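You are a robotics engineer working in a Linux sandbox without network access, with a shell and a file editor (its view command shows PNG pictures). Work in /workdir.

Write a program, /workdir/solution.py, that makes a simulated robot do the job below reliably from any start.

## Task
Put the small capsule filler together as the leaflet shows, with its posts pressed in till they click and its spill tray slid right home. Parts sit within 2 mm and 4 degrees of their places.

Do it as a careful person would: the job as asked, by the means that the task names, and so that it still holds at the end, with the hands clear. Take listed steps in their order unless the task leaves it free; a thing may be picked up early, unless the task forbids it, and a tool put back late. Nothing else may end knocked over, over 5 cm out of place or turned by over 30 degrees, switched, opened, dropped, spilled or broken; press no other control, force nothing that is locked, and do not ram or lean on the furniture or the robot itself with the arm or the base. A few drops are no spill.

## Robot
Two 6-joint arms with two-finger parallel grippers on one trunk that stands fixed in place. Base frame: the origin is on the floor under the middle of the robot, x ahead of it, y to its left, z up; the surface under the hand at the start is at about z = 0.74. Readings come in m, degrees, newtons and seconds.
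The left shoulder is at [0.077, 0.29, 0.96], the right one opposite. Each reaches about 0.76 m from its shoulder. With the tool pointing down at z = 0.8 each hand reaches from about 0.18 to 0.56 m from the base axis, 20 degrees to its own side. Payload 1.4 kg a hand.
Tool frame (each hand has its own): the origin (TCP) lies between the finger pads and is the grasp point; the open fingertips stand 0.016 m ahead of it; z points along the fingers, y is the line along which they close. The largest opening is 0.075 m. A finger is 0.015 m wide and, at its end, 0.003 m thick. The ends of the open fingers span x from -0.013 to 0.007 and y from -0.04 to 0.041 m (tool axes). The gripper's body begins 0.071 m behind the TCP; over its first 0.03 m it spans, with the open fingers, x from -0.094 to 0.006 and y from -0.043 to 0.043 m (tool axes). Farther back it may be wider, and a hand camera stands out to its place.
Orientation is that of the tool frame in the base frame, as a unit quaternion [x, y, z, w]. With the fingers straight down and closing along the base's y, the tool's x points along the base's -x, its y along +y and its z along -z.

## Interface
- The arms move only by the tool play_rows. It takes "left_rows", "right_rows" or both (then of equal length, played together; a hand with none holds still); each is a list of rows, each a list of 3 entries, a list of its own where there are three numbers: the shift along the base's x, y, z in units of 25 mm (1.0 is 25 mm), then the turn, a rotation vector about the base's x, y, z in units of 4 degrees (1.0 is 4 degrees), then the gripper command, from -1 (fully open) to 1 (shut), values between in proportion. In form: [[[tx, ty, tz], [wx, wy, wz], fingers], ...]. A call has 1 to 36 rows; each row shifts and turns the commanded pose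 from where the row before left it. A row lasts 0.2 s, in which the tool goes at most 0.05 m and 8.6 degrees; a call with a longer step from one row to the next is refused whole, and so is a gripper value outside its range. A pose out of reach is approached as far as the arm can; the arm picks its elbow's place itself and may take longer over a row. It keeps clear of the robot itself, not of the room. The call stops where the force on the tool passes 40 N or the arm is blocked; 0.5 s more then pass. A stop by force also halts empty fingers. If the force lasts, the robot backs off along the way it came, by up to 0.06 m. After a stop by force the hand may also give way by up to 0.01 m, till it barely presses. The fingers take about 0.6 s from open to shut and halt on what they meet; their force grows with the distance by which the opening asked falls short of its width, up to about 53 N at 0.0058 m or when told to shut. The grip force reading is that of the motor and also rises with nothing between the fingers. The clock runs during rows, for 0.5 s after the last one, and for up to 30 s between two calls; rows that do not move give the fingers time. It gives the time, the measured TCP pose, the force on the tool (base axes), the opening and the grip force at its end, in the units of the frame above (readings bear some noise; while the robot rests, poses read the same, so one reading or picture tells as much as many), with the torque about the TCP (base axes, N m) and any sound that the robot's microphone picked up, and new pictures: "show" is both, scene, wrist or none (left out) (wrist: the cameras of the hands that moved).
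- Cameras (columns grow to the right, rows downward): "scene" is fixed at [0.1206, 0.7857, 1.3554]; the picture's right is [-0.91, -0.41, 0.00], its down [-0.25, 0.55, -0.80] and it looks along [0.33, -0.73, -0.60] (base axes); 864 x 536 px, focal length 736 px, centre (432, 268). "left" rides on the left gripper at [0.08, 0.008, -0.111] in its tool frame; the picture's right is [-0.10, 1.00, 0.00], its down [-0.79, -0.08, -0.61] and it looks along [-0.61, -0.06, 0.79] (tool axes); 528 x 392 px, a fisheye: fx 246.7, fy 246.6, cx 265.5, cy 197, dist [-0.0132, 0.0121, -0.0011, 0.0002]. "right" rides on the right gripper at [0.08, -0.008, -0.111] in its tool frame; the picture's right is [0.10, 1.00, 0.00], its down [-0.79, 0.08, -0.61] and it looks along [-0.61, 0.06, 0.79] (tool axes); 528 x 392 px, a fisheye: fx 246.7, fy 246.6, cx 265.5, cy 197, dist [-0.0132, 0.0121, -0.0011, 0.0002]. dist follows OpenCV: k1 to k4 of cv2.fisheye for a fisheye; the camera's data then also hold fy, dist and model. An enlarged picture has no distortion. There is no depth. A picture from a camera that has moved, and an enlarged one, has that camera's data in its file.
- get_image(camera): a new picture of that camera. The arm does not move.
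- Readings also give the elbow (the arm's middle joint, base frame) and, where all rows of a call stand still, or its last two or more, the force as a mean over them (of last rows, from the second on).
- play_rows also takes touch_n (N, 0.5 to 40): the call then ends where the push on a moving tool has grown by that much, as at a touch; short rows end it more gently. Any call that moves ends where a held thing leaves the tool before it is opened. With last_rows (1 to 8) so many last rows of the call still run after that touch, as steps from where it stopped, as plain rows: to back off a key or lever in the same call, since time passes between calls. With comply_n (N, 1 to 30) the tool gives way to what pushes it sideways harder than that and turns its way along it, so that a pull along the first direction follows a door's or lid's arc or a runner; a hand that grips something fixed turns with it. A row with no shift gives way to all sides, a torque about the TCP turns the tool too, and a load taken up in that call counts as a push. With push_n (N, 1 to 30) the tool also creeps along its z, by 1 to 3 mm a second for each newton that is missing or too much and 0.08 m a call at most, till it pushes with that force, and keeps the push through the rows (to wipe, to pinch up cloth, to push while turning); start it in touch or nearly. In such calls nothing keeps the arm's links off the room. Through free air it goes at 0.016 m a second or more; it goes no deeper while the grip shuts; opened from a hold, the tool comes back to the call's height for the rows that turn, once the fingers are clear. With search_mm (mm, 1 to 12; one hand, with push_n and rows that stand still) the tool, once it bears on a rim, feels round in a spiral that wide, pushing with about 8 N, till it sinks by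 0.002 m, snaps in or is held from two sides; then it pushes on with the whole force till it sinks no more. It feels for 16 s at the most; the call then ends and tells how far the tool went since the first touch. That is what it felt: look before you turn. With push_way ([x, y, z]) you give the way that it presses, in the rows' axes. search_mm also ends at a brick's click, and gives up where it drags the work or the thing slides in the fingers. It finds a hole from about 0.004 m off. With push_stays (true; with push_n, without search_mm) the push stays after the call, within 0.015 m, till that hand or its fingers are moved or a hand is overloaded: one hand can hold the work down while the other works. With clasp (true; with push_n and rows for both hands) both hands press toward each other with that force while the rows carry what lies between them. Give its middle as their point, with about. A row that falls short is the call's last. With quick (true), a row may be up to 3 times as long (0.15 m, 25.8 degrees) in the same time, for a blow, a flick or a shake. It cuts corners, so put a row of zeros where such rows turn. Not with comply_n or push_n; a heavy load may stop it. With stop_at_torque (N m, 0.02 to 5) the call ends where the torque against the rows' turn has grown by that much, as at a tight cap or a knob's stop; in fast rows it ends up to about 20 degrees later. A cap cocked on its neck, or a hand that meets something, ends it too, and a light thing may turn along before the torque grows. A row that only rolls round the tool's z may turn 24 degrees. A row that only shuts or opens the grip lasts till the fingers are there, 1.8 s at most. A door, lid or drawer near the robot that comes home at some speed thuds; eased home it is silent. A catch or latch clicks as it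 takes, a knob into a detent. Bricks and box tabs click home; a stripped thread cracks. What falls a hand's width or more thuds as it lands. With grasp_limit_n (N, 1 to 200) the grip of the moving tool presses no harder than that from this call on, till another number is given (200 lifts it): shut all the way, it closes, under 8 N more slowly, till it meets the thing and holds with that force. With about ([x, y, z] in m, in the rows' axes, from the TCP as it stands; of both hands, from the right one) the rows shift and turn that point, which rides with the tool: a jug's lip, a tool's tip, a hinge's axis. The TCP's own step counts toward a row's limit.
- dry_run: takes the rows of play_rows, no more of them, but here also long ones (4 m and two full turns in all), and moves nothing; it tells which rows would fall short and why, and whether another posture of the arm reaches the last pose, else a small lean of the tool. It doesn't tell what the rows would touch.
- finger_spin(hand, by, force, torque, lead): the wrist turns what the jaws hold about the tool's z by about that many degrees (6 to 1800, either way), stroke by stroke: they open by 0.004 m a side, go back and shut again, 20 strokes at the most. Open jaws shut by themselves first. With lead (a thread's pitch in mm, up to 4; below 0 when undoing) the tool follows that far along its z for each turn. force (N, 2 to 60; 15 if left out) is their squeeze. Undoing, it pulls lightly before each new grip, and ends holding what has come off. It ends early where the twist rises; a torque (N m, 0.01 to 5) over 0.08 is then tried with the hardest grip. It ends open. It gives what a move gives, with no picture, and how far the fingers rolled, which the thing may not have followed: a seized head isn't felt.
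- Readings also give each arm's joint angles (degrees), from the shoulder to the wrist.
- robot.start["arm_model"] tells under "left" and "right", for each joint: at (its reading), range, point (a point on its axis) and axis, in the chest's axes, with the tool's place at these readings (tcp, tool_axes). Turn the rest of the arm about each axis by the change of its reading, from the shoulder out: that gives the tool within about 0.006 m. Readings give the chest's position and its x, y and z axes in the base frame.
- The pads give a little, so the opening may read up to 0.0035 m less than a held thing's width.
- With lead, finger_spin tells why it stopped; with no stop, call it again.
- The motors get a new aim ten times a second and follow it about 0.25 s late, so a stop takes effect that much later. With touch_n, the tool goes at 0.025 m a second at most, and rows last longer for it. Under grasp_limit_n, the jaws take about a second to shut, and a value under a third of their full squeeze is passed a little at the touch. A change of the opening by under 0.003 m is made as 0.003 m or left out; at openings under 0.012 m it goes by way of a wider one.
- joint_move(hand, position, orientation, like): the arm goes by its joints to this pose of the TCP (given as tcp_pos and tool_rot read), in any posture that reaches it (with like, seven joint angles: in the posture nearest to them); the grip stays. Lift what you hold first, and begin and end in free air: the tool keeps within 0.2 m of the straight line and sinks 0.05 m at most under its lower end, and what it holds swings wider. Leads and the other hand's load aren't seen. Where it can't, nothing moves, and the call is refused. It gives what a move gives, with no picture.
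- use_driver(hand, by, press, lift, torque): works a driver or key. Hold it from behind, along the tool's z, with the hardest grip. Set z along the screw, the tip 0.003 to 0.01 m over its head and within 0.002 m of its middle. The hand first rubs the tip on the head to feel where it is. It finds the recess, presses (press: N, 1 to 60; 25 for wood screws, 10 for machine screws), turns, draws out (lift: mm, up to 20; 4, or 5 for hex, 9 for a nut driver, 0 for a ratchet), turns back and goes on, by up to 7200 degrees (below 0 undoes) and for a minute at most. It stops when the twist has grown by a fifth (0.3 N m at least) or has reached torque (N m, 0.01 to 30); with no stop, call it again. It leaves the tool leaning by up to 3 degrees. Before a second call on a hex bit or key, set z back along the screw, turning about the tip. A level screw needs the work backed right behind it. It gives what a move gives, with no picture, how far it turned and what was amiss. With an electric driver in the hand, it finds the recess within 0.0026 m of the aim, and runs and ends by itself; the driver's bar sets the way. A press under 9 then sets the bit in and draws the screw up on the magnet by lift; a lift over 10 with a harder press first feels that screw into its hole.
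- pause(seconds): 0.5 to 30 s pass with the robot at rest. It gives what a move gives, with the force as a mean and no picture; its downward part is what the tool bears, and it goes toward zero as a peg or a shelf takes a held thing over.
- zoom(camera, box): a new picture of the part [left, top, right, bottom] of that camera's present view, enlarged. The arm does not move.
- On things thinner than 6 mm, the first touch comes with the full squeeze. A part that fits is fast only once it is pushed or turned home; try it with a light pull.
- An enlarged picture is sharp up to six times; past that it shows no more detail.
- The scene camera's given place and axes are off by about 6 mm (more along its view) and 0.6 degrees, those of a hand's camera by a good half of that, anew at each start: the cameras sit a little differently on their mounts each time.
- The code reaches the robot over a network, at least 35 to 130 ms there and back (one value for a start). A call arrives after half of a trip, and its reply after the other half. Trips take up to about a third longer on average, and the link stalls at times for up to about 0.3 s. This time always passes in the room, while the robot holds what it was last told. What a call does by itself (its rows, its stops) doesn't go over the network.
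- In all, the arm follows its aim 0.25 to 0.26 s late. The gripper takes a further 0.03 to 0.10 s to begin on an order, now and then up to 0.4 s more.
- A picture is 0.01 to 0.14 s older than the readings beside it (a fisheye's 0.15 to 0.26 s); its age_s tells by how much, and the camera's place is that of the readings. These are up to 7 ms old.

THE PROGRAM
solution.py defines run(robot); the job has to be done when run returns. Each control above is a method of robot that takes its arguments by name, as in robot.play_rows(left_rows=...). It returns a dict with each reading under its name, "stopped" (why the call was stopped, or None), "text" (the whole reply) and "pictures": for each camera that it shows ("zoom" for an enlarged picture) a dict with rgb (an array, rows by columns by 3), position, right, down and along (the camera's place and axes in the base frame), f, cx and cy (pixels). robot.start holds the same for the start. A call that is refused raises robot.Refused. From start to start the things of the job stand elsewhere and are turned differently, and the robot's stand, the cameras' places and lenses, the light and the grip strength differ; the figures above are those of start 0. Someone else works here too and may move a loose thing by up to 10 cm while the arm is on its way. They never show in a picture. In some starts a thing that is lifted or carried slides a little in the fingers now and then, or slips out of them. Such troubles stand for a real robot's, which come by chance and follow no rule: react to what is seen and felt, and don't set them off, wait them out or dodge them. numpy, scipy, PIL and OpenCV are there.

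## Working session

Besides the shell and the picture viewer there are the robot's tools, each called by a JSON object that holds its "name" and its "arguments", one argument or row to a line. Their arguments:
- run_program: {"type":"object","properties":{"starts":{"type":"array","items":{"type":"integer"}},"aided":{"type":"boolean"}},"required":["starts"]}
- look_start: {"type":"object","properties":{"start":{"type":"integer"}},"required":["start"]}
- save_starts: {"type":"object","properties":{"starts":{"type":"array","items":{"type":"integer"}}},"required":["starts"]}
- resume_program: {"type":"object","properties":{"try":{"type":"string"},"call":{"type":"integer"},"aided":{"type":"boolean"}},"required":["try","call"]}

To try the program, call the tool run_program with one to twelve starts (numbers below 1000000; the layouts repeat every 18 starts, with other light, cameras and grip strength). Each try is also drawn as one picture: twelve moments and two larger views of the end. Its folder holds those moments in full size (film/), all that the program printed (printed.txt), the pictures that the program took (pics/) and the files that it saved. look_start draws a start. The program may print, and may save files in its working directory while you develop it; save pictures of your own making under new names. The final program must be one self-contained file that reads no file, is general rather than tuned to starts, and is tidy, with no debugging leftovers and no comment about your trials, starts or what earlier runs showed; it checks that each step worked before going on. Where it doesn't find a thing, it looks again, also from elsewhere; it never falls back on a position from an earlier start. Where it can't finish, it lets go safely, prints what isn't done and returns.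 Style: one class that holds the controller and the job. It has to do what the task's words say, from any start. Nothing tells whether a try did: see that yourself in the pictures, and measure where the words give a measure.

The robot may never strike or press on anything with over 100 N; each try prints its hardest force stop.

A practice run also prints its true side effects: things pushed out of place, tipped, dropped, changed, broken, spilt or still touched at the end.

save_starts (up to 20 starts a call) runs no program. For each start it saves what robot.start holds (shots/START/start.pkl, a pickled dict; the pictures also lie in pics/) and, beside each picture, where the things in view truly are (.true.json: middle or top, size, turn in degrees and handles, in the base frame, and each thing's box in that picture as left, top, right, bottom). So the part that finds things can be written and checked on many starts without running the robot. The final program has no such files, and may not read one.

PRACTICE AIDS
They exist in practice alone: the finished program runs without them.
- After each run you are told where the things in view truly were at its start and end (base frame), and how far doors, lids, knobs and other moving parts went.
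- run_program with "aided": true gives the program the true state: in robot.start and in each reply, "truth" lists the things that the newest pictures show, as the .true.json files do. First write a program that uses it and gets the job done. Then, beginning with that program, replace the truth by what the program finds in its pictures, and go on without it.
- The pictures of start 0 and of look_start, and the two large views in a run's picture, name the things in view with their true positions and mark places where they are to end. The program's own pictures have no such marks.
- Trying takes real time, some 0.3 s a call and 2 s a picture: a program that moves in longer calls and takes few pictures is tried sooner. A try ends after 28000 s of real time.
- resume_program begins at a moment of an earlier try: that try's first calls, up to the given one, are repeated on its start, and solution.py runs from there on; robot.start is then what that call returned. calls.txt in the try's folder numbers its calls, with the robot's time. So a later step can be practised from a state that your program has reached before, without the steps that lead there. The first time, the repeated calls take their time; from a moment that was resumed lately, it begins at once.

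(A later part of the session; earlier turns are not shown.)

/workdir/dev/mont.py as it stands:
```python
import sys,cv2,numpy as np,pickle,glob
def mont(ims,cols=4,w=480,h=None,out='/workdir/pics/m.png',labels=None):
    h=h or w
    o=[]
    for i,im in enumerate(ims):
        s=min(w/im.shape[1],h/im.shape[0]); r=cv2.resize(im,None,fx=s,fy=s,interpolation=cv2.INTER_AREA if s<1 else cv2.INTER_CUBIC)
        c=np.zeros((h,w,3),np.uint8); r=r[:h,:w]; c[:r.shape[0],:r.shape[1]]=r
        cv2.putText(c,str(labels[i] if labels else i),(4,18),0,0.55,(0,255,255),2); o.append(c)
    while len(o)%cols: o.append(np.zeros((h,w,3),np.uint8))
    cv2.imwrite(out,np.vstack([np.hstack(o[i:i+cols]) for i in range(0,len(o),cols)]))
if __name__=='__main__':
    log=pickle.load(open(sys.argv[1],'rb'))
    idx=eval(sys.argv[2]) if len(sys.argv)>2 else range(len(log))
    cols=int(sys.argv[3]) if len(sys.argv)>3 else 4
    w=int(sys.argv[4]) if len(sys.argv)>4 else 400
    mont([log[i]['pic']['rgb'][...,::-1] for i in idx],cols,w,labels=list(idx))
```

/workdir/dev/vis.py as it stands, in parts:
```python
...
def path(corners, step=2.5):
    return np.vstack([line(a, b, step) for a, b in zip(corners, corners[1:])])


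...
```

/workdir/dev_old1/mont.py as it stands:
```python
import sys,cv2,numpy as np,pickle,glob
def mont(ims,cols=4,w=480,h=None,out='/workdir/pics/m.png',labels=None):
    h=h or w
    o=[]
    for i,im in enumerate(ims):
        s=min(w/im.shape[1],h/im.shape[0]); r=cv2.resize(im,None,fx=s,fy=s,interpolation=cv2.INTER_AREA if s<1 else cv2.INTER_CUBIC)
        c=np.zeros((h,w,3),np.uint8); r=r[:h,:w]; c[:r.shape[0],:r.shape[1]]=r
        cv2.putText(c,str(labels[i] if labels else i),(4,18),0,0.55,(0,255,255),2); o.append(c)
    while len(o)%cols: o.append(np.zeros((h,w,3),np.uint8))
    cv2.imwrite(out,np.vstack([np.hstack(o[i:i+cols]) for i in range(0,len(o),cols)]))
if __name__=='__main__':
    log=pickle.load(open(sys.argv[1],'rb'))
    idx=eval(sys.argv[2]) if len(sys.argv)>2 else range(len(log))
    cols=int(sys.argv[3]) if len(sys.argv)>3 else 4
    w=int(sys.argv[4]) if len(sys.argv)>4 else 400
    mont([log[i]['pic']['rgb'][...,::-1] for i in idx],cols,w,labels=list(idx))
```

```bash
cd /workdir && cat dev/v.py dev/off.py dev/t3.py truth.py; for n in 1 2 3 9 11 17; do echo == $n; grep -h "TROUBLE\|cpu\|FAILED\|DONE" runs/023_start$n/log.txt | cut -c1-230 | awk '/cpu/{c=$0;next}{print}END{print c}'; done
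```

```text
import sys,glob,cv2
sys.path.insert(0,'/workdir/dev')
from mont import mont
# v.py "glob" "idx" cols w
ims=[];lab=[]
for d in sorted(glob.glob('/workdir/runs/'+sys.argv[1])):
    for i in eval(sys.argv[2]):
        im=cv2.imread('%s/dbg/%03d.jpg'%(d,i))
        if im is not None: ims.append(im);lab.append('%s:%d'%(d.split('start')[1],i) if '*' in sys.argv[1] else i)
cols=int(sys.argv[3]) if len(sys.argv)>3 else 4
mont(ims,cols,int(sys.argv[4]) if len(sys.argv)>4 else min(528,1980//cols),labels=lab)
import sys; sys.path.insert(0,'/workdir/dev')
from debug import *
import glob
from mont import mont
def load(p):
    d=pickle.load(open(p,'rb'))
    v=make_view(dict(rgb=d['rgb'],f=d['f'],cx=d['centre'][0]+.5,cy=d['centre'][1]+.5),d['camera'])
    v.clear=np.unpackbits(d['clear'])[:v.clear.size].reshape(v.clear.shape)
    return d,v
class Fake:
    def __init__(s,n): s.start=pickle.load(open(f'/workdir/shots/{n}/start.pkl','rb'))
from off import *
sys.path.insert(0,'/workdir'); import os; os.chdir('/workdir')
from truth import things
N={'filler base':'base','spill tray':'spill tray','spacer':'spacer','post tray':'post tray','plate tray':'plate tray','narrow tamper':'tamper','narrow body plate':'blue plate','narrow middle plate':'yellow plate','narrow capping plate':'red plate','guide post':'racked post'}
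def world(n):
    j=Job(Fake(n))
    for t in things(n):
        if t['name'] not in N: continue
        k=N[t['name']]; c=t['centre']; z=TABLE if k in('base','post tray','plate tray') or (k=='spacer' and c[2]<.7505) else TRAY_FLOOR
        F=flat_pose(c[0],c[1],z,t['yaw']*DEG)
        if k=='spill tray': F=F@pose((0,.013,0))
        if k=='spacer' and t['tilt']>45: k='lying spacer'; F=F@flat_pose(0,0,0,np.pi/2)@j.kinds[k].rest
        x=j.note(k,F)
        if k=='base': j.base=x
    return j
if __name__=='__main__':
  for n in range(18):
    j=world(n); t=time.time(); P=j.base_places(); goal=P[0][1]
    places = [(abs(off) / 12, goal @ flat_pose(0, 0, 0, off * DEG)) for off in (0, 10, -10, 45, -45, 90, -90)]
    r=[j.plan(a,j.base,places) for a in j.arms]
    print(n,show(j.base.frame),show(goal),'%.1f'%P[0][0],[round(apart(goal[:3,3],a.points[0])) for a in j.arms],[(round(c,1),g and (g.heading,g.lean)) for c,g in r],'%.1fs'%(time.time()-t))
import json,pickle,glob
def things(i):
    out={}
    best=[]
    for c in ('scene','left','right'):
        t=json.load(open(f'shots/{i}/pics/000_{c}.true.json'))['things']
        for x in t:
            out[(x['name'],tuple(x['centre']))]=x
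    return list(out.values())
if __name__=='__main__':
  for i in range(18):
    t=things(i)
    print('---',i)
    for n in ['filler base','spill tray','spacer','post tray','plate tray','narrow tamper','narrow body plate']:
        print('   ',n,[(x['centre'],x['yaw'],x['tilt']) for x in t if x['name']==n])
    print('   tilted',[(x['name'],x['tilt']) for x in t if x['tilt']], set(x['name'] for x in t)-{'filler base','spill tray','spacer','post tray','plate tray','narrow tamper','narrow body plate','guide post','narrow middle plate','narrow capping plate'})
== 1
[268] TROUBLE a place is out of the left arm's reach
[419] TROUBLE the spacer could not be taken
[622] TROUBLE the spill tray was not found
[675] TROUBLE the spill tray was not found
[728] TROUBLE the spill tray was not found
[781] TROUBLE the spill tray was not found
[834] TROUBLE the spill tray was not found
[887] TROUBLE the spill tray was not found
[940] TROUBLE the spill tray was not found
[993] TROUBLE the spill tray was not found
[1046] TROUBLE the spill tray was not found
[1099] TROUBLE the spill tray was not found
[1099] FAILED the spill tray could not be fitted
[569] cpu 192 real 715 sim 1049
== 2
[262] TROUBLE a place is out of the left arm's reach
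[557] TROUBLE the spill tray was not found
[608] TROUBLE the spill tray was not found
[659] TROUBLE the spill tray was not found
[710] TROUBLE the spill tray was not found
[761] TROUBLE the spill tray was not found
[812] TROUBLE the spill tray was not found
[863] TROUBLE the spill tray was not found
[914] TROUBLE the spill tray was not found
[918] DONE
[506] cpu 98 real 483 sim 846
== 3
[255] TROUBLE the left arm stopped: row 3 (row 3: joint 4 at its end (1 is at the shoulder); short by 0.008 m and 2.0 degrees)
[319] TROUBLE a place is out of the left arm's reach
[389] TROUBLE the post could not be taken
[419] TROUBLE the post could not be taken
[447] TROUBLE the post could not be taken
[475] TROUBLE the post could not be taken
[503] TROUBLE the post could not be taken
[535] TROUBLE the post could not be taken
[536] FAILED the post could not be fitted
[220] cpu 50 real 217 sim 395
== 9
[88] TROUBLE the right arm stopped: stopped in row 13 (right hand): the held thing left the tool; the commanded pose is now the measured one
[364] TROUBLE a place is out of the left arm's reach
[679] DONE
[675] cpu 113 real 621 sim 1094
== 11
[117] TROUBLE the spill tray missed its rails
[118] TROUBLE the spill tray can't be brought to its place
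[155] TROUBLE the left arm stopped: row 16 (row 16: the arm would meet the robot's body; short by 0.003 m and 1.0 degrees)
[156] TROUBLE the spill tray can't be brought to its place
[161] TROUBLE the left arm stopped: stopped in row 26 (left hand): the arm was blocked (arm near the robot's body); the commanded pose is now the measured one
[165] TROUBLE the left arm stopped: row 2 (row 2: the arm would meet the robot's body; short by 0.006 m and 4.0 degrees)
[168] TROUBLE the left arm stopped: row 1 (row 1: the arm would meet the robot's body; short by 0.01 m and 7.0 degrees)
[171] TROUBLE the left arm stopped: row 1 (row 1: the arm would meet the robot's body; short by 0.01 m and 7.0 degrees)
[174] TROUBLE the left arm stopped: row 1 (row 1: the arm would meet the robot's body; short by 0.01 m and 7.0 degrees)
[177] TROUBLE the left arm stopped: row 1 (row 1: the arm would meet the robot's body; short by 0.011 m and 7.0 degrees)
[177] FAILED the spill tray could not be fitted
[94] cpu 32 real 116 sim 198
== 17
[123] TROUBLE the spill tray missed its rails
[136] TROUBLE the spill tray missed its rails
[172] TROUBLE the spill tray missed its rails
[188] TROUBLE the spill tray missed its rails
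[430] TROUBLE the left arm stopped: stopped in row 10 (left hand): the force on the tool passed its limit at 40 N (the readings are from after the stop); the commanded pose is now the measured one
[434] TROUBLE there is no way to take the lying spacer
[443] TROUBLE there is no way to take the lying spacer
[454] TROUBLE there is no way to take the lying spacer
[465] TROUBLE there is no way to take the lying spacer
[476] TROUBLE there is no way to take the lying spacer
[487] TROUBLE there is no way to take the lying spacer
[498] TROUBLE there is no way to take the lying spacer
[509] TROUBLE there is no way to take the lying spacer
[520] TROUBLE there is no way to take the lying spacer
[531] TROUBLE there is no way to take the lying spacer
[531] FAILED the spacer could not be fitted
[425] cpu 80 real 390 sim 716
```

```bash
cd /workdir && awk -F'[][]' '$2>=234 && $2<=292' runs/023_start1/log.txt | cut -c1-150 | grep -v trim
```

```text
[234] at grip [ 0.44  0.83  0.33 -0.01 -0.19 -0.06]
[235] gap 6.5 8
[237] #101 held post 0.71 (517.3 323.1 764.0 yaw 2.3 tilt 1.0) 87
[237] in hand [ 0.1  -0.13 -0.25  0.22 -0.03 -0.13] 6.5
[237] bring 0.09
[239] slid? 0.55 0.56 [ 0.68  0.19 -1.14  0.05 -0.51 -0.01]
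[239] #102 held post 0.55 (460.6 -15.7 776.7 yaw -52.6 tilt 0.3) 86
[239] in hand [ 0.19  0.13 -0.41  0.03 -0.1  -0.01] 6.5
[240] #103 assembly 0.55 (400.3 -41.0 739.6 yaw -142.8 tilt 0.5) 1294
[242] slid? 0.3 0.31 [ -3.35  -0.59  -0.78   0.94 -11.33  -0.48]
[242] #104 held post 0.30 (458.7 -15.3 757.4 yaw -52.7 tilt 0.7) 86
[242] in hand [ 0.28 -0.02 -0.36 -0.04 -0.14  0.02] 6.5
[243] #105 assembly 0.54 (400.4 -40.8 739.6 yaw -142.7 tilt 0.6) 1325
[246] lined up [ 0.02 -0.57 15.32 -0.12  0.03  0.08]
[247] lowered 2.0 [-0.17  0.05  2.54  0.13  0.03  0.04]
[248] slid? 0.17 0.24 [ 6.89 -1.22 -3.96  1.22  5.42 -0.46]
[248] #106 held post 0.24 (450.3 -7.4 749.1 yaw -52.8 tilt 5.9) 93
[248] in hand [ 6.89 -1.22 -3.96  1.22  5.42 -0.46] 6.5
[249] #107 assembly 0.54 (400.5 -40.5 740.0 yaw -142.7 tilt 0.5) 1276
[249] STUCK [  2.38 -12.22   3.62  -5.35  -1.34   0.01]
[252] slid? 0.11 0.39 [-5.75  1.3   1.15 -0.5  -9.79  1.06]
[252] #108 held post 0.39 (470.0 -24.5 758.5 yaw -53.6 tilt 9.2) 85
[252] in hand [-5.75  1.3   1.15 -0.5  -9.79  1.06] 6.5
[253] #109 assembly 0.54 (401.0 -40.9 740.4 yaw -142.6 tilt 0.5) 1339
[255] slid? 0.35 0.37 [ -0.9   -0.76  14.65   1.39 -11.49  -0.62]
[255] #110 held post 0.35 (460.4 -17.3 759.1 yaw -52.6 tilt 0.3) 85
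[255] in hand [-0.17 -0.11  0.25 -0.22  0.15  0.08] 6.5
[256] #111 assembly 0.53 (400.6 -40.7 739.6 yaw -142.7 tilt 0.5) 1328
[264] lined up [-1.2   0.02 18.11 -0.28  0.54  0.67]
[265] lowered 2.0 [-0.39  0.71  2.68 -0.27  0.5   0.65]
[266] slid? 0.24 0.31 [ -0.02  -0.21  -7.23   1.71 -22.01  -0.39]
[266] #112 held post 0.31 (469.6 -30.4 753.1 yaw -52.1 tilt 21.5) 71
[266] in hand [ -0.02  -0.21  -7.23   1.71 -22.01  -0.39] 6.5
[267] #113 assembly 0.53 (400.7 -40.4 739.8 yaw -142.7 tilt 0.5) 1379
[267] STUCK [ 1.23 17.8   7.88 21.79 -0.87  0.24]
[268] TROUBLE a place is out of the left arm's reach
[269] bring 0.97
[271] slid? 0.2 0.46 [-2.06  0.09  0.13 -2.11 26.41  0.19]
[271] #114 held post 0.46 (475.4 -6.8 776.1 yaw -141.6 tilt 26.0) 85
[271] in hand [-2.06  0.09  0.13 -2.11 26.41  0.19] 6.5
[272] #115 assembly 0.53 (401.9 -40.7 741.3 yaw -142.9 tilt 0.3) 998
[274] #116 held post 0.62 (460.3 -16.1 758.6 yaw -143.0 tilt 0.7) 86
[274] in hand [ 0.29  0.16 -0.47  0.17 -0.3  -0.09] 6.5
[275] #117 assembly 0.53 (402.5 -39.5 740.4 yaw -142.6 tilt 0.8) 1437
[283] lined up [ 1.07 -2.6  14.59 -0.98  1.02 -0.67]
[284] lowered 2.0 [ 1.    0.9   4.26 -0.38  1.02 -0.61]
[285] slid? 0.54 0.52 [ 2.1   0.07 -0.01  0.23 -4.66 -0.05]
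[285] #118 held post 0.54 (461.4 -15.8 750.1 yaw -143.2 tilt 0.6) 86
[285] in hand [ 0.14 -0.05 -0.27 -0.11 -0.15  0.06] 6.5
[286] #119 assembly 0.53 (401.6 -41.0 740.7 yaw -142.8 tilt 0.7) 1237
[287] reply {'heard': 'snap'}
[287] pressed 24 [-0.53 -0.13 -0.02 -0.43  0.65 -0.42] ['snap']
[290] #120 assembly 0.59 (400.7 -40.7 740.3 yaw -143.1 tilt 1.0) 853
[291] #121 set post 0.60 (460.3 -16.1 745.4 yaw -143.1 tilt 1.0) 123
[291] lies [-0.31  0.03  0.12 -0.09  0.09  0.01]
[291] saved step5
[291] cpu 65 real 290 sim 517
[291] grip spacer 1.62 30 13
```

```bash
cd /workdir && python3 dev/v.py "023_start1" "[101,102,104,106,108,110,112,116]" 4
```

```text
(no output)
```

View /workdir/pics/m.png

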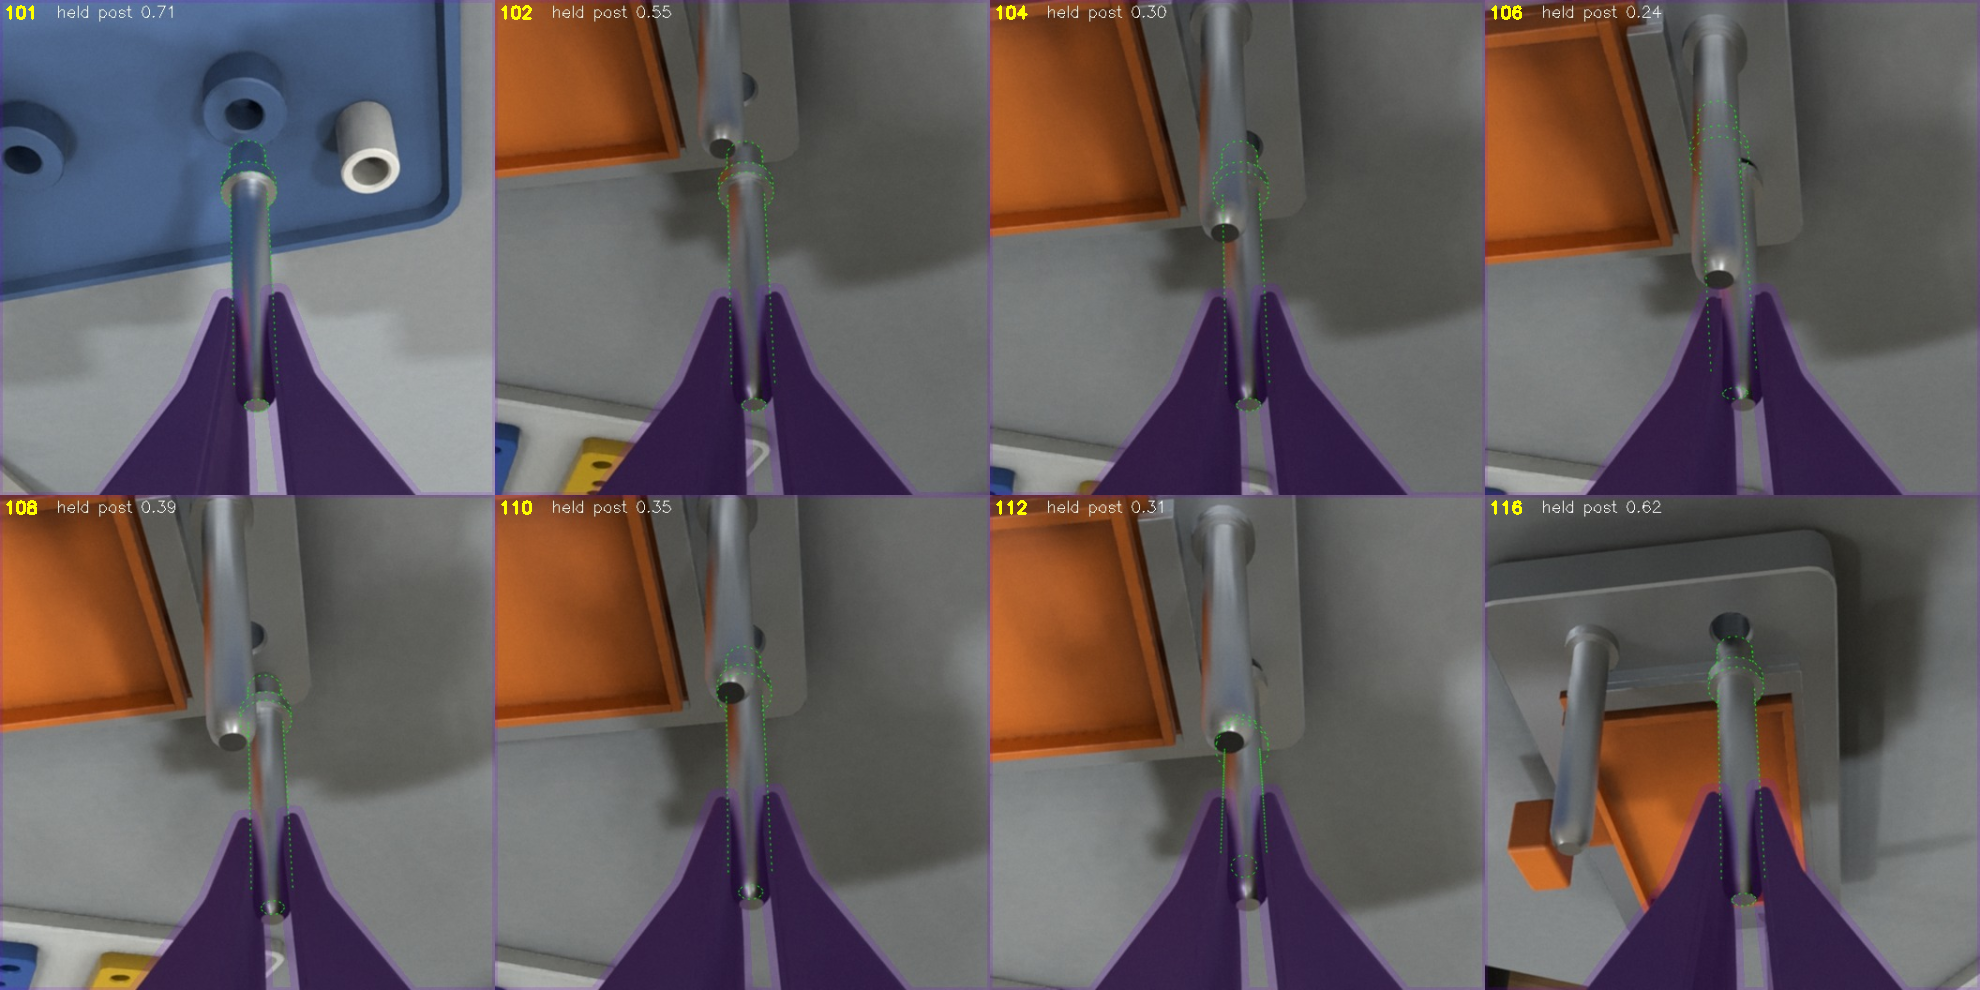

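```bash
cd /workdir && awk -F'[][]' '$2>=220 && $2<=392' runs/023_start3/log.txt | cut -c1-130 | grep -v "trim\|assembly\|in hand"
```

```text
[220] #97 set post 0.60 (383.9 134.7 745.2 yaw -127.9 tilt 0.5) 120
[220] lies [-0.09 -0.05 -0.38  0.43  0.48  0.01]
[220] saved step3
[220] cpu 50 real 217 sim 395
[220] grip racked post 0.01 0 13
[222] #98 racked post 0.58 0.58 0.58 (449.9 419.4 742.3 yaw -3.3 tilt 0.8) 156
[222] grip racked post 0.01 0 13
[224] #99 racked post 0.58 0.58 0.37 (450.4 419.4 741.3 yaw -3.5 tilt 1.1) 156
[226] #100 racked post 0.59 0.59 0.59 (450.2 417.1 740.4 yaw -3.7 tilt 1.3) 155
[229] at grip [ 0.59  0.64  0.89 -0.25 -0.39  0.05]
[230] gap 6.7 8
[232] #101 held post 0.69 (451.8 416.9 762.9 yaw 17.8 tilt 1.0) 82
[232] bring 0.01
[235] slid? 0.49 0.49 [ 0.02 -0.07 -0.    0.1   0.08 -0.02]
[235] #102 held post 0.49 (331.9 16.1 776.8 yaw -37.7 tilt 1.2) 82
[238] slid? 0.35 0.36 [ 0.04  0.05 -0.09  0.13 -0.03 -0.  ]
[238] #104 held post 0.35 (332.4 15.1 759.7 yaw -37.9 tilt 0.6) 81
[240] lined up [-0.38  0.13 12.47  0.14 -0.44  0.06]
[241] lowered 2.0 [-1.03  0.4   1.95  0.15 -0.46  0.16]
[242] slid? 0.32 0.41 [ -7.93   0.23 -15.94   0.13 -38.29   0.2 ]
[242] #106 held post 0.41 (362.8 -6.8 767.0 yaw -37.3 tilt 38.4) 11
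[243] STUCK [ 0.19 36.44 19.57 38.45 -0.39 -0.25]
[247] slid? 0.39 0.35 [ 4.31  0.34  2.98  0.06  2.25 -0.15]
[247] #108 held post 0.39 (367.6 -13.9 748.9 yaw -37.7 tilt 9.1) 11
[250] slid? 0.39 0.32 [ -5.94   0.36  -7.33   0.04 -15.63  -0.  ]
[250] #110 held post 0.39 (360.8 -14.6 753.0 yaw -39.0 tilt 8.3) 10
[253] slid? 0.38 0.58 [ -7.72   0.13  -7.57   0.49 -15.21   0.51]
[253] #112 held post 0.58 (383.7 -34.8 763.9 yaw -37.1 tilt 25.1) 46
[255] reply {'left hand out of reach, approached as far as the arm can': 'row 3 (row 3: joint 4 at its end (1 is at the shoulder);
[255] TROUBLE the left arm stopped: row 3 (row 3: joint 4 at its end (1 is at the shoulder); short by 0.008 m and 2.0 degrees)
[256] reply {'left hand out of reach, approached as far as the arm can': 'row 3 (row 3: joint 4 at its end (1 is at the shoulder);
[256] bring 0.61
[258] #114 held post 0.78 (321.3 31.7 797.6 yaw -126.9 tilt 4.1) 45
[261] slid? 0.44 0.44 [ 1.84 -0.02 11.18  0.53 -1.    0.43]
[261] #116 held post 0.44 (333.5 11.8 764.2 yaw -128.8 tilt 1.1) 13
[265] lined up [ 0.31  0.42 17.77 -0.51  0.27 -1.3 ]
[266] lowered 2.0 [ 0.5  -0.93  1.2  -0.82  0.36 -1.47]
[267] slid? 0.33 0.4 [-0.96  0.31  0.27  0.69  0.57  0.57]
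[267] #118 held post 0.40 (332.2 15.5 750.3 yaw -129.5 tilt 2.2) 13
[269] pressed 24 [-1.29 -6.49 -7.72 -3.17  1.16 -1.41] []
[270] pressed 29 [  0.77  -7.91 -13.51  -3.66   0.86  -1.58] []
[271] pressed 34 [  2.73  -9.2  -18.09  -4.     0.34  -1.54] []
[275] #121 set post 0.00 (333.6 14.0 750.9 yaw -128.1 tilt 0.8) 0
[278] #123 set post 0.09 (334.9 15.2 753.7 yaw -127.7 tilt 0.5) 116
[281] #125 set post 0.12 (335.2 15.5 750.8 yaw -127.8 tilt 2.5) 117
[284] #127 set post 0.09 (334.1 13.4 749.7 yaw -128.0 tilt 0.2) 117
[286] #128 racked post 0.62 0.62 0.25 0.24 0.24 (447.3 476.1 743.4 yaw -2.7 tilt 1.2) 155
[286] #129 lying post 0.40 0.38 0.38 0.38 0.38 (400.7 513.0 750.4 yaw 3.4 tilt 87.5) 138
[288] #130 racked post 0.61 0.39 0.39 0.30 0.23 (447.0 475.0 743.7 yaw 1.3 tilt 1.0) 158
[288] #131 lying post 0.46 0.40 0.39 0.35 0.35 (440.4 470.5 751.1 yaw 31.9 tilt 87.7) 130
[288] grip racked post 0.01 0 13
[290] #132 racked post 0.59 0.59 0.59 (447.0 475.2 742.2 yaw -3.2 tilt 1.1) 157
[290] grip racked post 0.01 0 13
[292] #133 racked post 0.57 0.57 0.37 (447.3 475.4 741.9 yaw -3.0 tilt 1.2) 157
[294] #134 racked post 0.58 0.58 0.58 (447.3 475.0 741.7 yaw -3.0 tilt 1.3) 157
[300] at grip [-1.57 -0.97 -2.2   0.03  0.49  0.59]
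[301] gap 6.7 8
[303] #135 held post 0.53 (445.3 471.2 762.6 yaw 26.0 tilt 1.8) 79
[303] bring 0.01
[305] #136 held post 0.49 (334.4 13.6 774.1 yaw -38.0 tilt 1.1) 80
[308] slid? 0.38 0.37 [ -7.11   0.25 -15.09   0.09 -38.2    0.21]
[308] #138 held post 0.38 (334.3 14.6 759.4 yaw -37.7 tilt 0.5) 80
[311] lined up [-0.27 -0.05 12.62 -0.62  0.36  0.18]
[312] lowered 2.0 [-0.24 -0.32  1.58 -1.13  0.53  0.24]
[313] slid? 0.25 0.33 [ -6.68   0.47 -14.82   0.08 -37.45   0.4 ]
[313] #140 held post 0.33 (363.0 -5.7 765.3 yaw -38.2 tilt 36.3) 14
[314] STUCK [-0.86 35.93 17.9  36.37  0.66 -0.41]
[318] slid? 0.36 0.51 [  0.11  -0.77  -1.83   1.09 -13.39   0.84]
[318] #142 held post 0.51 (383.4 -27.0 752.1 yaw -37.4 tilt 24.7) 13
[319] TROUBLE a place is out of the left arm's reach
[319] bring 0.57
[321] #144 held post 0.70 (333.7 11.8 779.7 yaw -128.0 tilt 1.3) 47
[324] #146 held post 0.66 (341.7 9.7 767.3 yaw -124.7 tilt 0.5) 48
[327] #148 held post 0.63 (341.3 10.2 763.1 yaw -124.7 tilt 1.0) 49
[328] lined up [-0.25  0.25 12.83 -0.61 -0.03 -0.63]
[329] lowered 2.0 [ 0.07  0.98  1.44 -0.49 -0.15 -0.72]
[330] #150 held post 0.57 (341.8 9.3 751.6 yaw -124.7 tilt 0.7) 46
[332] pressed 24 [-0.01 -2.4  -5.3  -1.31 -0.6  -0.25] []
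[333] pressed 29 [ -0.03  -6.84 -13.46  -2.64  -0.82   0.01] []
[334] pressed 34 [  0.97  -8.37 -18.77  -3.34  -1.4    0.16] []
[338] #153 set post 0.16 (341.8 10.2 760.1 yaw -124.1 tilt 1.4) 18
[341] #155 set post 0.13 (341.8 10.0 743.9 yaw -123.8 tilt 0.3) 115
[344] #157 set post 0.13 (341.9 11.3 752.3 yaw -123.7 tilt 1.8) 116
[347] #159 set post 0.09 (340.2 8.8 748.2 yaw -124.2 tilt 0.9) 116
[349] #160 racked post 0.32 0.32 0.31 0.23 0.23 (407.4 507.4 743.4 yaw -4.7 tilt 1.1) 156
[349] #161 lying post 0.34 0.34 0.32 0.31 0.31 (499.7 394.8 753.7 yaw 91.5 tilt 87.9) 132
[351] #162 racked post 0.32 0.23 0.23 0.22 0.16 (410.9 507.3 741.5 yaw -0.5 tilt 1.6) 158
[351] #163 lying post 0.34 0.33 0.32 0.31 0.29 (357.2 511.3 750.3 yaw -178.5 tilt 87.7) 131
[353] #164 racked post 0.40 0.30 0.25 0.25 0.24 (409.4 507.8 745.1 yaw 4.4 tilt 1.7) 158
[353] #165 lying post 0.40 0.38 0.38 0.38 0.37 (498.9 494.0 752.7 yaw -87.0 tilt 87.9) 138
[353] grip racked post 0.01 0 13
[355] #166 racked post 0.16 0.16 0.15 (408.2 510.6 745.0 yaw 5.5 tilt 0.8) 155
[357] #167 racked post 0.32 0.29 0.28 0.27 0.23 (407.3 508.9 743.6 yaw 0.0 tilt 1.0) 155
[357] #168 lying post 0.28 0.27 0.26 0.22 0.22 (495.3 437.5 750.9 yaw 90.8 tilt 87.8) 131
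[359] #169 racked post 0.33 0.32 0.32 0.25 0.25 (409.2 510.7 741.9 yaw -0.0 tilt 0.3) 148
[359] #170 lying post 0.31 0.30 0.28 0.27 0.26 (485.6 536.7 751.4 yaw -82.9 tilt 87.7) 115
[361] #171 racked post 0.29 0.23 0.22 0.22 0.22 (408.2 506.4 744.5 yaw 0.1 tilt 0.6) 156
[361] #172 lying post 0.34 0.33 0.33 0.33 0.29 (422.6 522.7 747.3 yaw 2.4 tilt 87.5) 136
[363] #173 racked post 0.28 0.24 0.23 0.23 0.21 (452.7 417.7 742.0 yaw 1.2 tilt 1.1) 156
[363] #174 lying post 0.39 0.36 0.35 0.34 0.34 (498.0 502.3 751.9 yaw -87.1 tilt 87.8) 130
[365] #175 racked post 0.24 0.21 0.21 0.21 0.20 (397.1 521.0 745.5 yaw -0.2 tilt 0.6) 158
[365] #176 lying post 0.36 0.35 0.32 0.32 0.32 (334.9 520.6 745.4 yaw 2.6 tilt 87.4) 136
[367] #177 racked post 0.37 0.28 0.26 0.24 0.24 (319.2 330.5 742.9 yaw -1.4 tilt 1.8) 154
[367] #178 lying post 0.32 0.32 0.32 0.29 0.28 (375.2 508.6 750.0 yaw -179.3 tilt 87.7) 128
[367] grip racked post 0.05 30 13
[369] #179 racked post 0.13 0.11 0.08 (322.1 332.6 741.2 yaw -1.5 tilt 2.6) 158
[371] #180 racked post 0.28 0.24 0.16 0.15 0.14 (321.1 327.9 743.3 yaw 0.0 tilt 2.4) 158
[371] #181 lying post 0.36 0.36 0.35 0.34 0.33 (392.5 255.0 749.9 yaw -176.5 tilt 87.6) 129
[373] #182 racked post 0.29 0.22 0.20 0.20 0.19 (282.9 273.3 743.4 yaw 0.1 tilt 0.2) 156
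[373] #183 lying post 0.35 0.34 0.33 0.33 0.33 (340.9 254.7 749.5 yaw -176.3 tilt 87.6) 129
[375] #184 racked post 0.29 0.24 0.23 0.22 0.22 (441.3 471.0 743.5 yaw -0.0 tilt 0.3) 102
[375] #185 lying post 0.37 0.36 0.35 0.35 0.22 (481.3 513.6 751.0 yaw -178.5 tilt 87.7) 129
[377] #186 racked post 0.33 0.22 0.22 0.22 0.21 (430.5 261.5 744.8 yaw 0.1 tilt 1.2) 147
[377] #187 lying post 0.52 0.50 0.50 0.50 0.32 (336.9 251.3 751.6 yaw -177.5 tilt 87.8) 131
[377] relay inf [np.float64(24.617766261946706), inf]
[377] grip lying post 24.62 0 -22
[379] #188 lying post 0.35 0.35 0.34 (327.6 250.2 751.1 yaw -177.4 tilt 87.6) 128
[379] relay inf [np.float64(18.35578475346803), inf]
[379] grip lying post 18.36 0 0
[381] #189 lying post 0.30 0.30 0.29 (303.1 248.2 750.0 yaw -177.6 tilt 87.7) 126
[383] #190 racked post 0.27 0.27 0.21 0.21 0.20 (283.9 272.3 744.6 yaw -0.9 tilt 0.9) 156
[383] #191 lying post 0.51 0.51 0.51 0.51 0.50 (305.7 250.3 752.7 yaw -177.3 tilt 87.7) 129
[383] relay inf [np.float64(14.329894489208879), inf]
[383] grip lying post 14.33 0 0
[385] #192 lying post 0.24 0.23 0.22 (301.5 249.1 750.4 yaw -177.3 tilt 87.9) 126
[387] #193 racked post 0.31 0.29 0.24 0.22 0.19 (241.1 256.1 744.7 yaw 0.0 tilt 0.5) 156
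[387] #194 lying post 0.52 0.51 0.50 0.50 0.50 (307.5 250.4 750.0 yaw -177.0 tilt 87.7) 129
[387] relay inf [np.float64(18.99373934922158), inf]
[387] grip lying post 18.99 0 0
[389] #195 lying post 0.24 0.23 0.19 (304.2 249.5 749.7 yaw -177.2 tilt 87.8) 126
[389] TROUBLE the post could not be taken
```

```bash
cd /workdir && awk -F'[][]' '$2>=94 && $2<=160' runs/023_start11/log.txt | cut -c1-150 | grep -v "trim"; echo; awk -F'[][]' '$2>=94 && $2<=215' runs/023_start17/log.txt | cut -c1-150 | grep -v "trim\|assembly\|in hand"
```

```text
[94] #46 base 0.48 0.48 0.48 0.39 0.39 (294.8 -35.9 740.5 yaw -130.9 tilt 0.8) 531
[94] adjusted [1. 2. 2. 1. 1. 2. 1. 1. 2. 2. 1. 2. 3. 3. 2. 3. 2. 2. 4. 1. 2.] [ 0.14  0.36 -0.06 -1.65  1.3   1.06] [-7.59  1.89  0.54]
[94] base goal (294.8 -35.7 740.0 yaw -130.8 tilt 0.0) (295.4 -38.8 740.0 yaw -131.0 tilt 0.0)
[94] saved step0
[94] cpu 32 real 116 sim 198
[94] grip spill tray 1.8 180 8
[96] #47 spill tray 0.70 0.70 0.70 (255.5 249.6 743.9 yaw 104.0 tilt 0.5) 436
[98] #48 spill tray 0.73 0.73 0.73 (255.0 249.8 743.5 yaw 104.0 tilt 0.8) 403
[101] at grip [-1.37 -0.34 -0.18 -0.02  0.19  0.06]
[102] gap 10.9 12
[104] #49 held spill tray 0.72 (254.9 248.4 767.7 yaw 104.2 tilt 0.9) 350
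[104] in hand [-0.99 -0.06  0.26  0.21 -0.29 -0.21] 10.9
[104] bring 1.39
[106] #50 held spill tray 0.72 (250.7 3.3 774.6 yaw -131.0 tilt 0.1) 349
[106] in hand [-0.27 -0.08  0.28 -0.04  0.07  0.04] 10.9
[107] #51 assembly 0.46 (294.5 -36.0 739.9 yaw -131.1 tilt 0.3) 771
[109] slid? 0.4 0.4 [ 0.09 -0.2   0.16 -0.12 -0.2  -0.21]
[109] #52 held spill tray 0.40 (249.8 3.3 758.9 yaw -131.2 tilt 0.5) 348
[109] in hand [ 0.09 -0.17  0.12 -0.11 -0.17 -0.19] 10.9
[110] #53 assembly 0.41 (294.9 -36.6 739.6 yaw -131.1 tilt 0.3) 786
[112] lined up [-0.47  0.02  3.74 -0.04  0.27  0.  ]
[113] lowered -2 [-0.88  0.32  0.02  0.17  0.28  0.08]
[115] #54 held spill tray 0.70 (263.8 -7.9 756.5 yaw -131.4 tilt 0.6) 349
[115] in hand [-0.07  0.19 -0.06  0.28  0.1   0.05] 10.9
[116] #55 assembly 0.39 (299.5 -37.2 736.0 yaw -131.4 tilt 1.9) 780
[116] slid [  2.13 -45.93   5.57  -1.96   1.09   0.02]
[117] TROUBLE the spill tray missed its rails
[118] bring inf
[118] TROUBLE the spill tray can't be brought to its place
[125] #56 assembly 0.05 (297.7 -27.2 736.7 yaw -138.1 tilt 0.3) 306
[126] #57 assembly 0.14 (209.0 -123.7 752.2 yaw -89.7 tilt 0.8) 534
[128] #58 assembly 0.03 (299.9 -36.6 739.7 yaw -125.4 tilt 0.5) 385
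[129] #59 assembly 0.12 (203.4 -72.7 737.9 yaw -89.1 tilt 0.3) 479
[131] #60 assembly 0.05 (291.9 -44.8 739.9 yaw -137.2 tilt 0.8) 364
[132] #61 assembly 0.15 (189.6 -54.2 738.3 yaw -96.9 tilt 0.6) 504
[132] grip spill tray 1.81 180 0
[134] #62 spill tray 0.09 0.09 0.09 (315.7 223.1 745.4 yaw -112.5 tilt 5.0) 483
[136] #63 spill tray 0.57 0.57 0.56 0.56 0.49 (308.5 208.6 747.3 yaw -124.4 tilt 7.7) 480
[136] grip spill tray 3.34 90 -8
[138] #64 spill tray 0.44 0.44 0.43 (314.3 206.6 754.2 yaw -123.8 tilt 6.4) 216
[140] #65 spill tray 0.53 0.53 0.53 0.46 0.46 (306.5 209.6 754.9 yaw -125.5 tilt 5.3) 531
[140] grip spill tray 1.44 180 0
[142] #66 spill tray 0.72 0.71 0.71 (307.5 209.1 762.0 yaw -125.1 tilt 5.4) 391
[144] #67 spill tray 0.70 0.70 0.70 (307.3 208.0 761.9 yaw -125.3 tilt 5.3) 377
[146] at grip [-0.24  0.22 -0.12  0.05 -0.17  0.16]
[147] gap 10.9 12
[149] #68 held spill tray 0.70 (308.4 208.0 785.4 yaw -125.2 tilt 5.2) 346
[149] in hand [-0.22  0.01  0.23 -0.    0.02 -0.01] 10.9
[149] bring 1.0
[151] #69 held spill tray 0.71 (256.9 3.6 769.6 yaw -131.2 tilt 1.6) 345
[151] in hand [-0.08 -0.03  0.05  0.01  0.06 -0.06] 10.9
[152] #70 assembly 0.02 (292.3 -28.8 742.8 yaw -135.0 tilt 0.1) 842
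[153] #71 assembly 0.09 (269.7 1.6 741.4 yaw -132.1 tilt 1.3) 461
[154] #72 assembly 0.38 (202.9 51.7 735.1 yaw -89.4 tilt 0.5) 432
[155] reply {'left hand out of reach, approached as far as the arm can': "row 16 (row 16: the arm would meet the robot's body; short by 0.003 m and 1.
[155] TROUBLE the left arm stopped: row 16 (row 16: the arm would meet the robot's body; short by 0.003 m and 1.0 degrees)
[156] bring inf
[156] TROUBLE the spill tray can't be brought to its place

[95] #46 base 0.56 0.56 0.56 0.56 0.44 (416.3 28.5 739.2 yaw -135.7 tilt 0.4) 531
[95] adjusted [2. 6. 2. 1. 2. 2. 2. 3. 2. 2. 2. 2. 2. 2. 6. 2. 5. 3. 3. 3. 1.] [-0.11 -0.39  0.54  3.89 -2.09  2.16] [19.97  6.68 -4.88]
[95] base goal (416.3 28.6 740.0 yaw -135.7 tilt 0.0) (416.9 32.1 740.0 yaw -136.3 tilt 0.0)
[95] saved step0
[95] cpu 33 real 119 sim 204
[95] grip spill tray 1.2 90 8
[97] #47 spill tray 0.70 0.70 0.70 (378.1 301.9 743.9 yaw -61.9 tilt 0.7) 303
[99] #48 spill tray 0.73 0.73 0.73 (378.3 301.5 743.5 yaw -62.1 tilt 0.8) 251
[102] at grip [-0.43 -0.61 -0.85 -0.03  0.02 -0.02]
[103] gap 21.1 21.5
[105] #49 held spill tray 0.70 (379.3 302.1 768.2 yaw -63.4 tilt 0.6) 169
[105] bring 0.0
[107] #50 held spill tray 0.64 (374.9 68.8 775.3 yaw -135.7 tilt 0.4) 168
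[110] #52 held spill tray 0.66 (376.0 71.5 757.5 yaw -135.9 tilt 0.2) 167
[118] lined up [-0.15  0.69  3.52 -0.51  1.   -0.03]
[119] lowered -2 [ 0.01  2.1   0.16 -0.22  0.87  0.02]
[121] #54 held spill tray 0.66 (381.6 67.8 754.6 yaw -135.2 tilt 0.6) 160
[122] slid [ -0.31 -51.8    0.38  -0.8    0.04   1.04]
[123] TROUBLE the spill tray missed its rails
[124] bring 0.0
[126] #56 held spill tray 0.64 (378.4 71.9 772.9 yaw -136.0 tilt 0.9) 161
[129] #58 held spill tray 0.64 (377.5 72.4 756.6 yaw -135.8 tilt 0.7) 161
[131] lined up [ 0.08 -0.19  2.06 -0.33  0.07  0.06]
[132] lowered -2 [ 0.34  0.9  -0.24 -0.17  0.08 -0.05]
[134] #60 held spill tray 0.65 (381.4 67.5 755.3 yaw -135.3 tilt 1.0) 149
[135] slid [ -0.45 -51.92   0.85  -1.43   0.08   1.12]
[136] TROUBLE the spill tray missed its rails
[144] #63 set spill tray 0.22 (414.8 28.0 754.7 yaw -137.2 tilt 4.8) 484
[147] #65 set spill tray 0.22 (417.8 29.4 755.3 yaw -134.5 tilt 3.2) 509
[150] #67 set spill tray 0.20 (417.1 29.0 755.3 yaw -136.6 tilt 2.8) 508
[150] grip spill tray 0.41 180 8
[152] #68 spill tray 0.77 0.76 0.76 (415.1 304.8 744.4 yaw -89.5 tilt 1.0) 408
[154] #69 spill tray 0.75 0.75 0.75 (414.6 302.8 743.0 yaw -89.8 tilt 1.1) 411
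[156] at grip [-1.35  0.02 -0.49 -0.15  0.36  0.04]
[157] gap 10.7 12
[159] #70 held spill tray 0.78 (414.2 303.2 766.4 yaw -89.7 tilt 1.1) 354
[159] bring 0.0
[161] #71 held spill tray 0.77 (376.0 70.8 773.4 yaw -135.7 tilt 0.6) 356
[164] #73 held spill tray 0.76 (376.1 68.8 757.0 yaw -135.8 tilt 0.1) 356
[167] lined up [-0.52 -0.31  2.99 -0.2  -0.21 -0.17]
[168] lowered -2 [-1.5   0.11 -0.08 -0.15 -0.22 -0.13]
[170] #75 held spill tray 0.77 (381.9 66.5 755.5 yaw -135.2 tilt 2.9) 353
[171] slid [ -1.93 -51.76   0.98  -2.4    0.04   0.71]
[172] TROUBLE the spill tray missed its rails
[173] bring 0.0
[175] #77 held spill tray 0.76 (374.9 68.9 775.5 yaw -136.0 tilt 0.7) 354
[178] #79 held spill tray 0.76 (375.1 71.1 756.5 yaw -135.8 tilt 0.8) 355
[183] lined up [ 0.2  -0.3   3.9  -0.42  0.4  -0.4 ]
[184] lowered -2 [ 0.3   0.46  0.61 -0.23  0.37 -0.41]
[186] #81 held spill tray 0.76 (383.7 62.7 755.4 yaw -135.4 tilt 2.3) 355
[187] slid [ -0.68 -47.57   1.25  -1.95  -0.44   0.4 ]
[188] TROUBLE the spill tray missed its rails
[196] #84 set spill tray 0.22 (415.7 28.6 754.6 yaw -134.6 tilt 4.8) 473
[199] #86 set spill tray 0.21 (417.9 29.0 755.9 yaw -134.7 tilt 3.2) 509
[202] #88 set spill tray 0.20 (416.7 29.2 755.1 yaw -136.5 tilt 2.5) 508
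[202] grip spill tray 0.41 0 8
[204] #89 spill tray 0.76 0.76 0.76 (412.5 306.2 743.5 yaw -90.0 tilt 0.6) 446
[206] #90 spill tray 0.76 0.75 0.75 (412.1 306.8 742.0 yaw -90.0 tilt 0.9) 413
[209] at grip [-0.26 -0.23  1.27  0.    0.07 -0.05]
[210] gap 10.7 12
[212] #91 held spill tray 0.74 (412.8 305.3 767.2 yaw -90.2 tilt 0.8) 376
[212] bring 0.0
[214] #92 held spill tray 0.71 (376.2 67.1 775.2 yaw -135.9 tilt 0.5) 375
```

```bash
cd /workdir && python3 - <<'E'
import sys,cv2
sys.path.insert(0,'dev')
from mont import mont
L=[('11',51),('11',53),('11',54),('11',55),('17',53),('17',55),('17',75),('17',76),('17',81),('17',82),('3',104),('3',106)]
ims=[cv2.imread(f'runs/023_start{a}/dbg/{b:03d}.jpg') for a,b in L]
mont(ims,4,495,labels=[f'{a}:{b}' for a,b in L])
E
```

```text
(no output)
```

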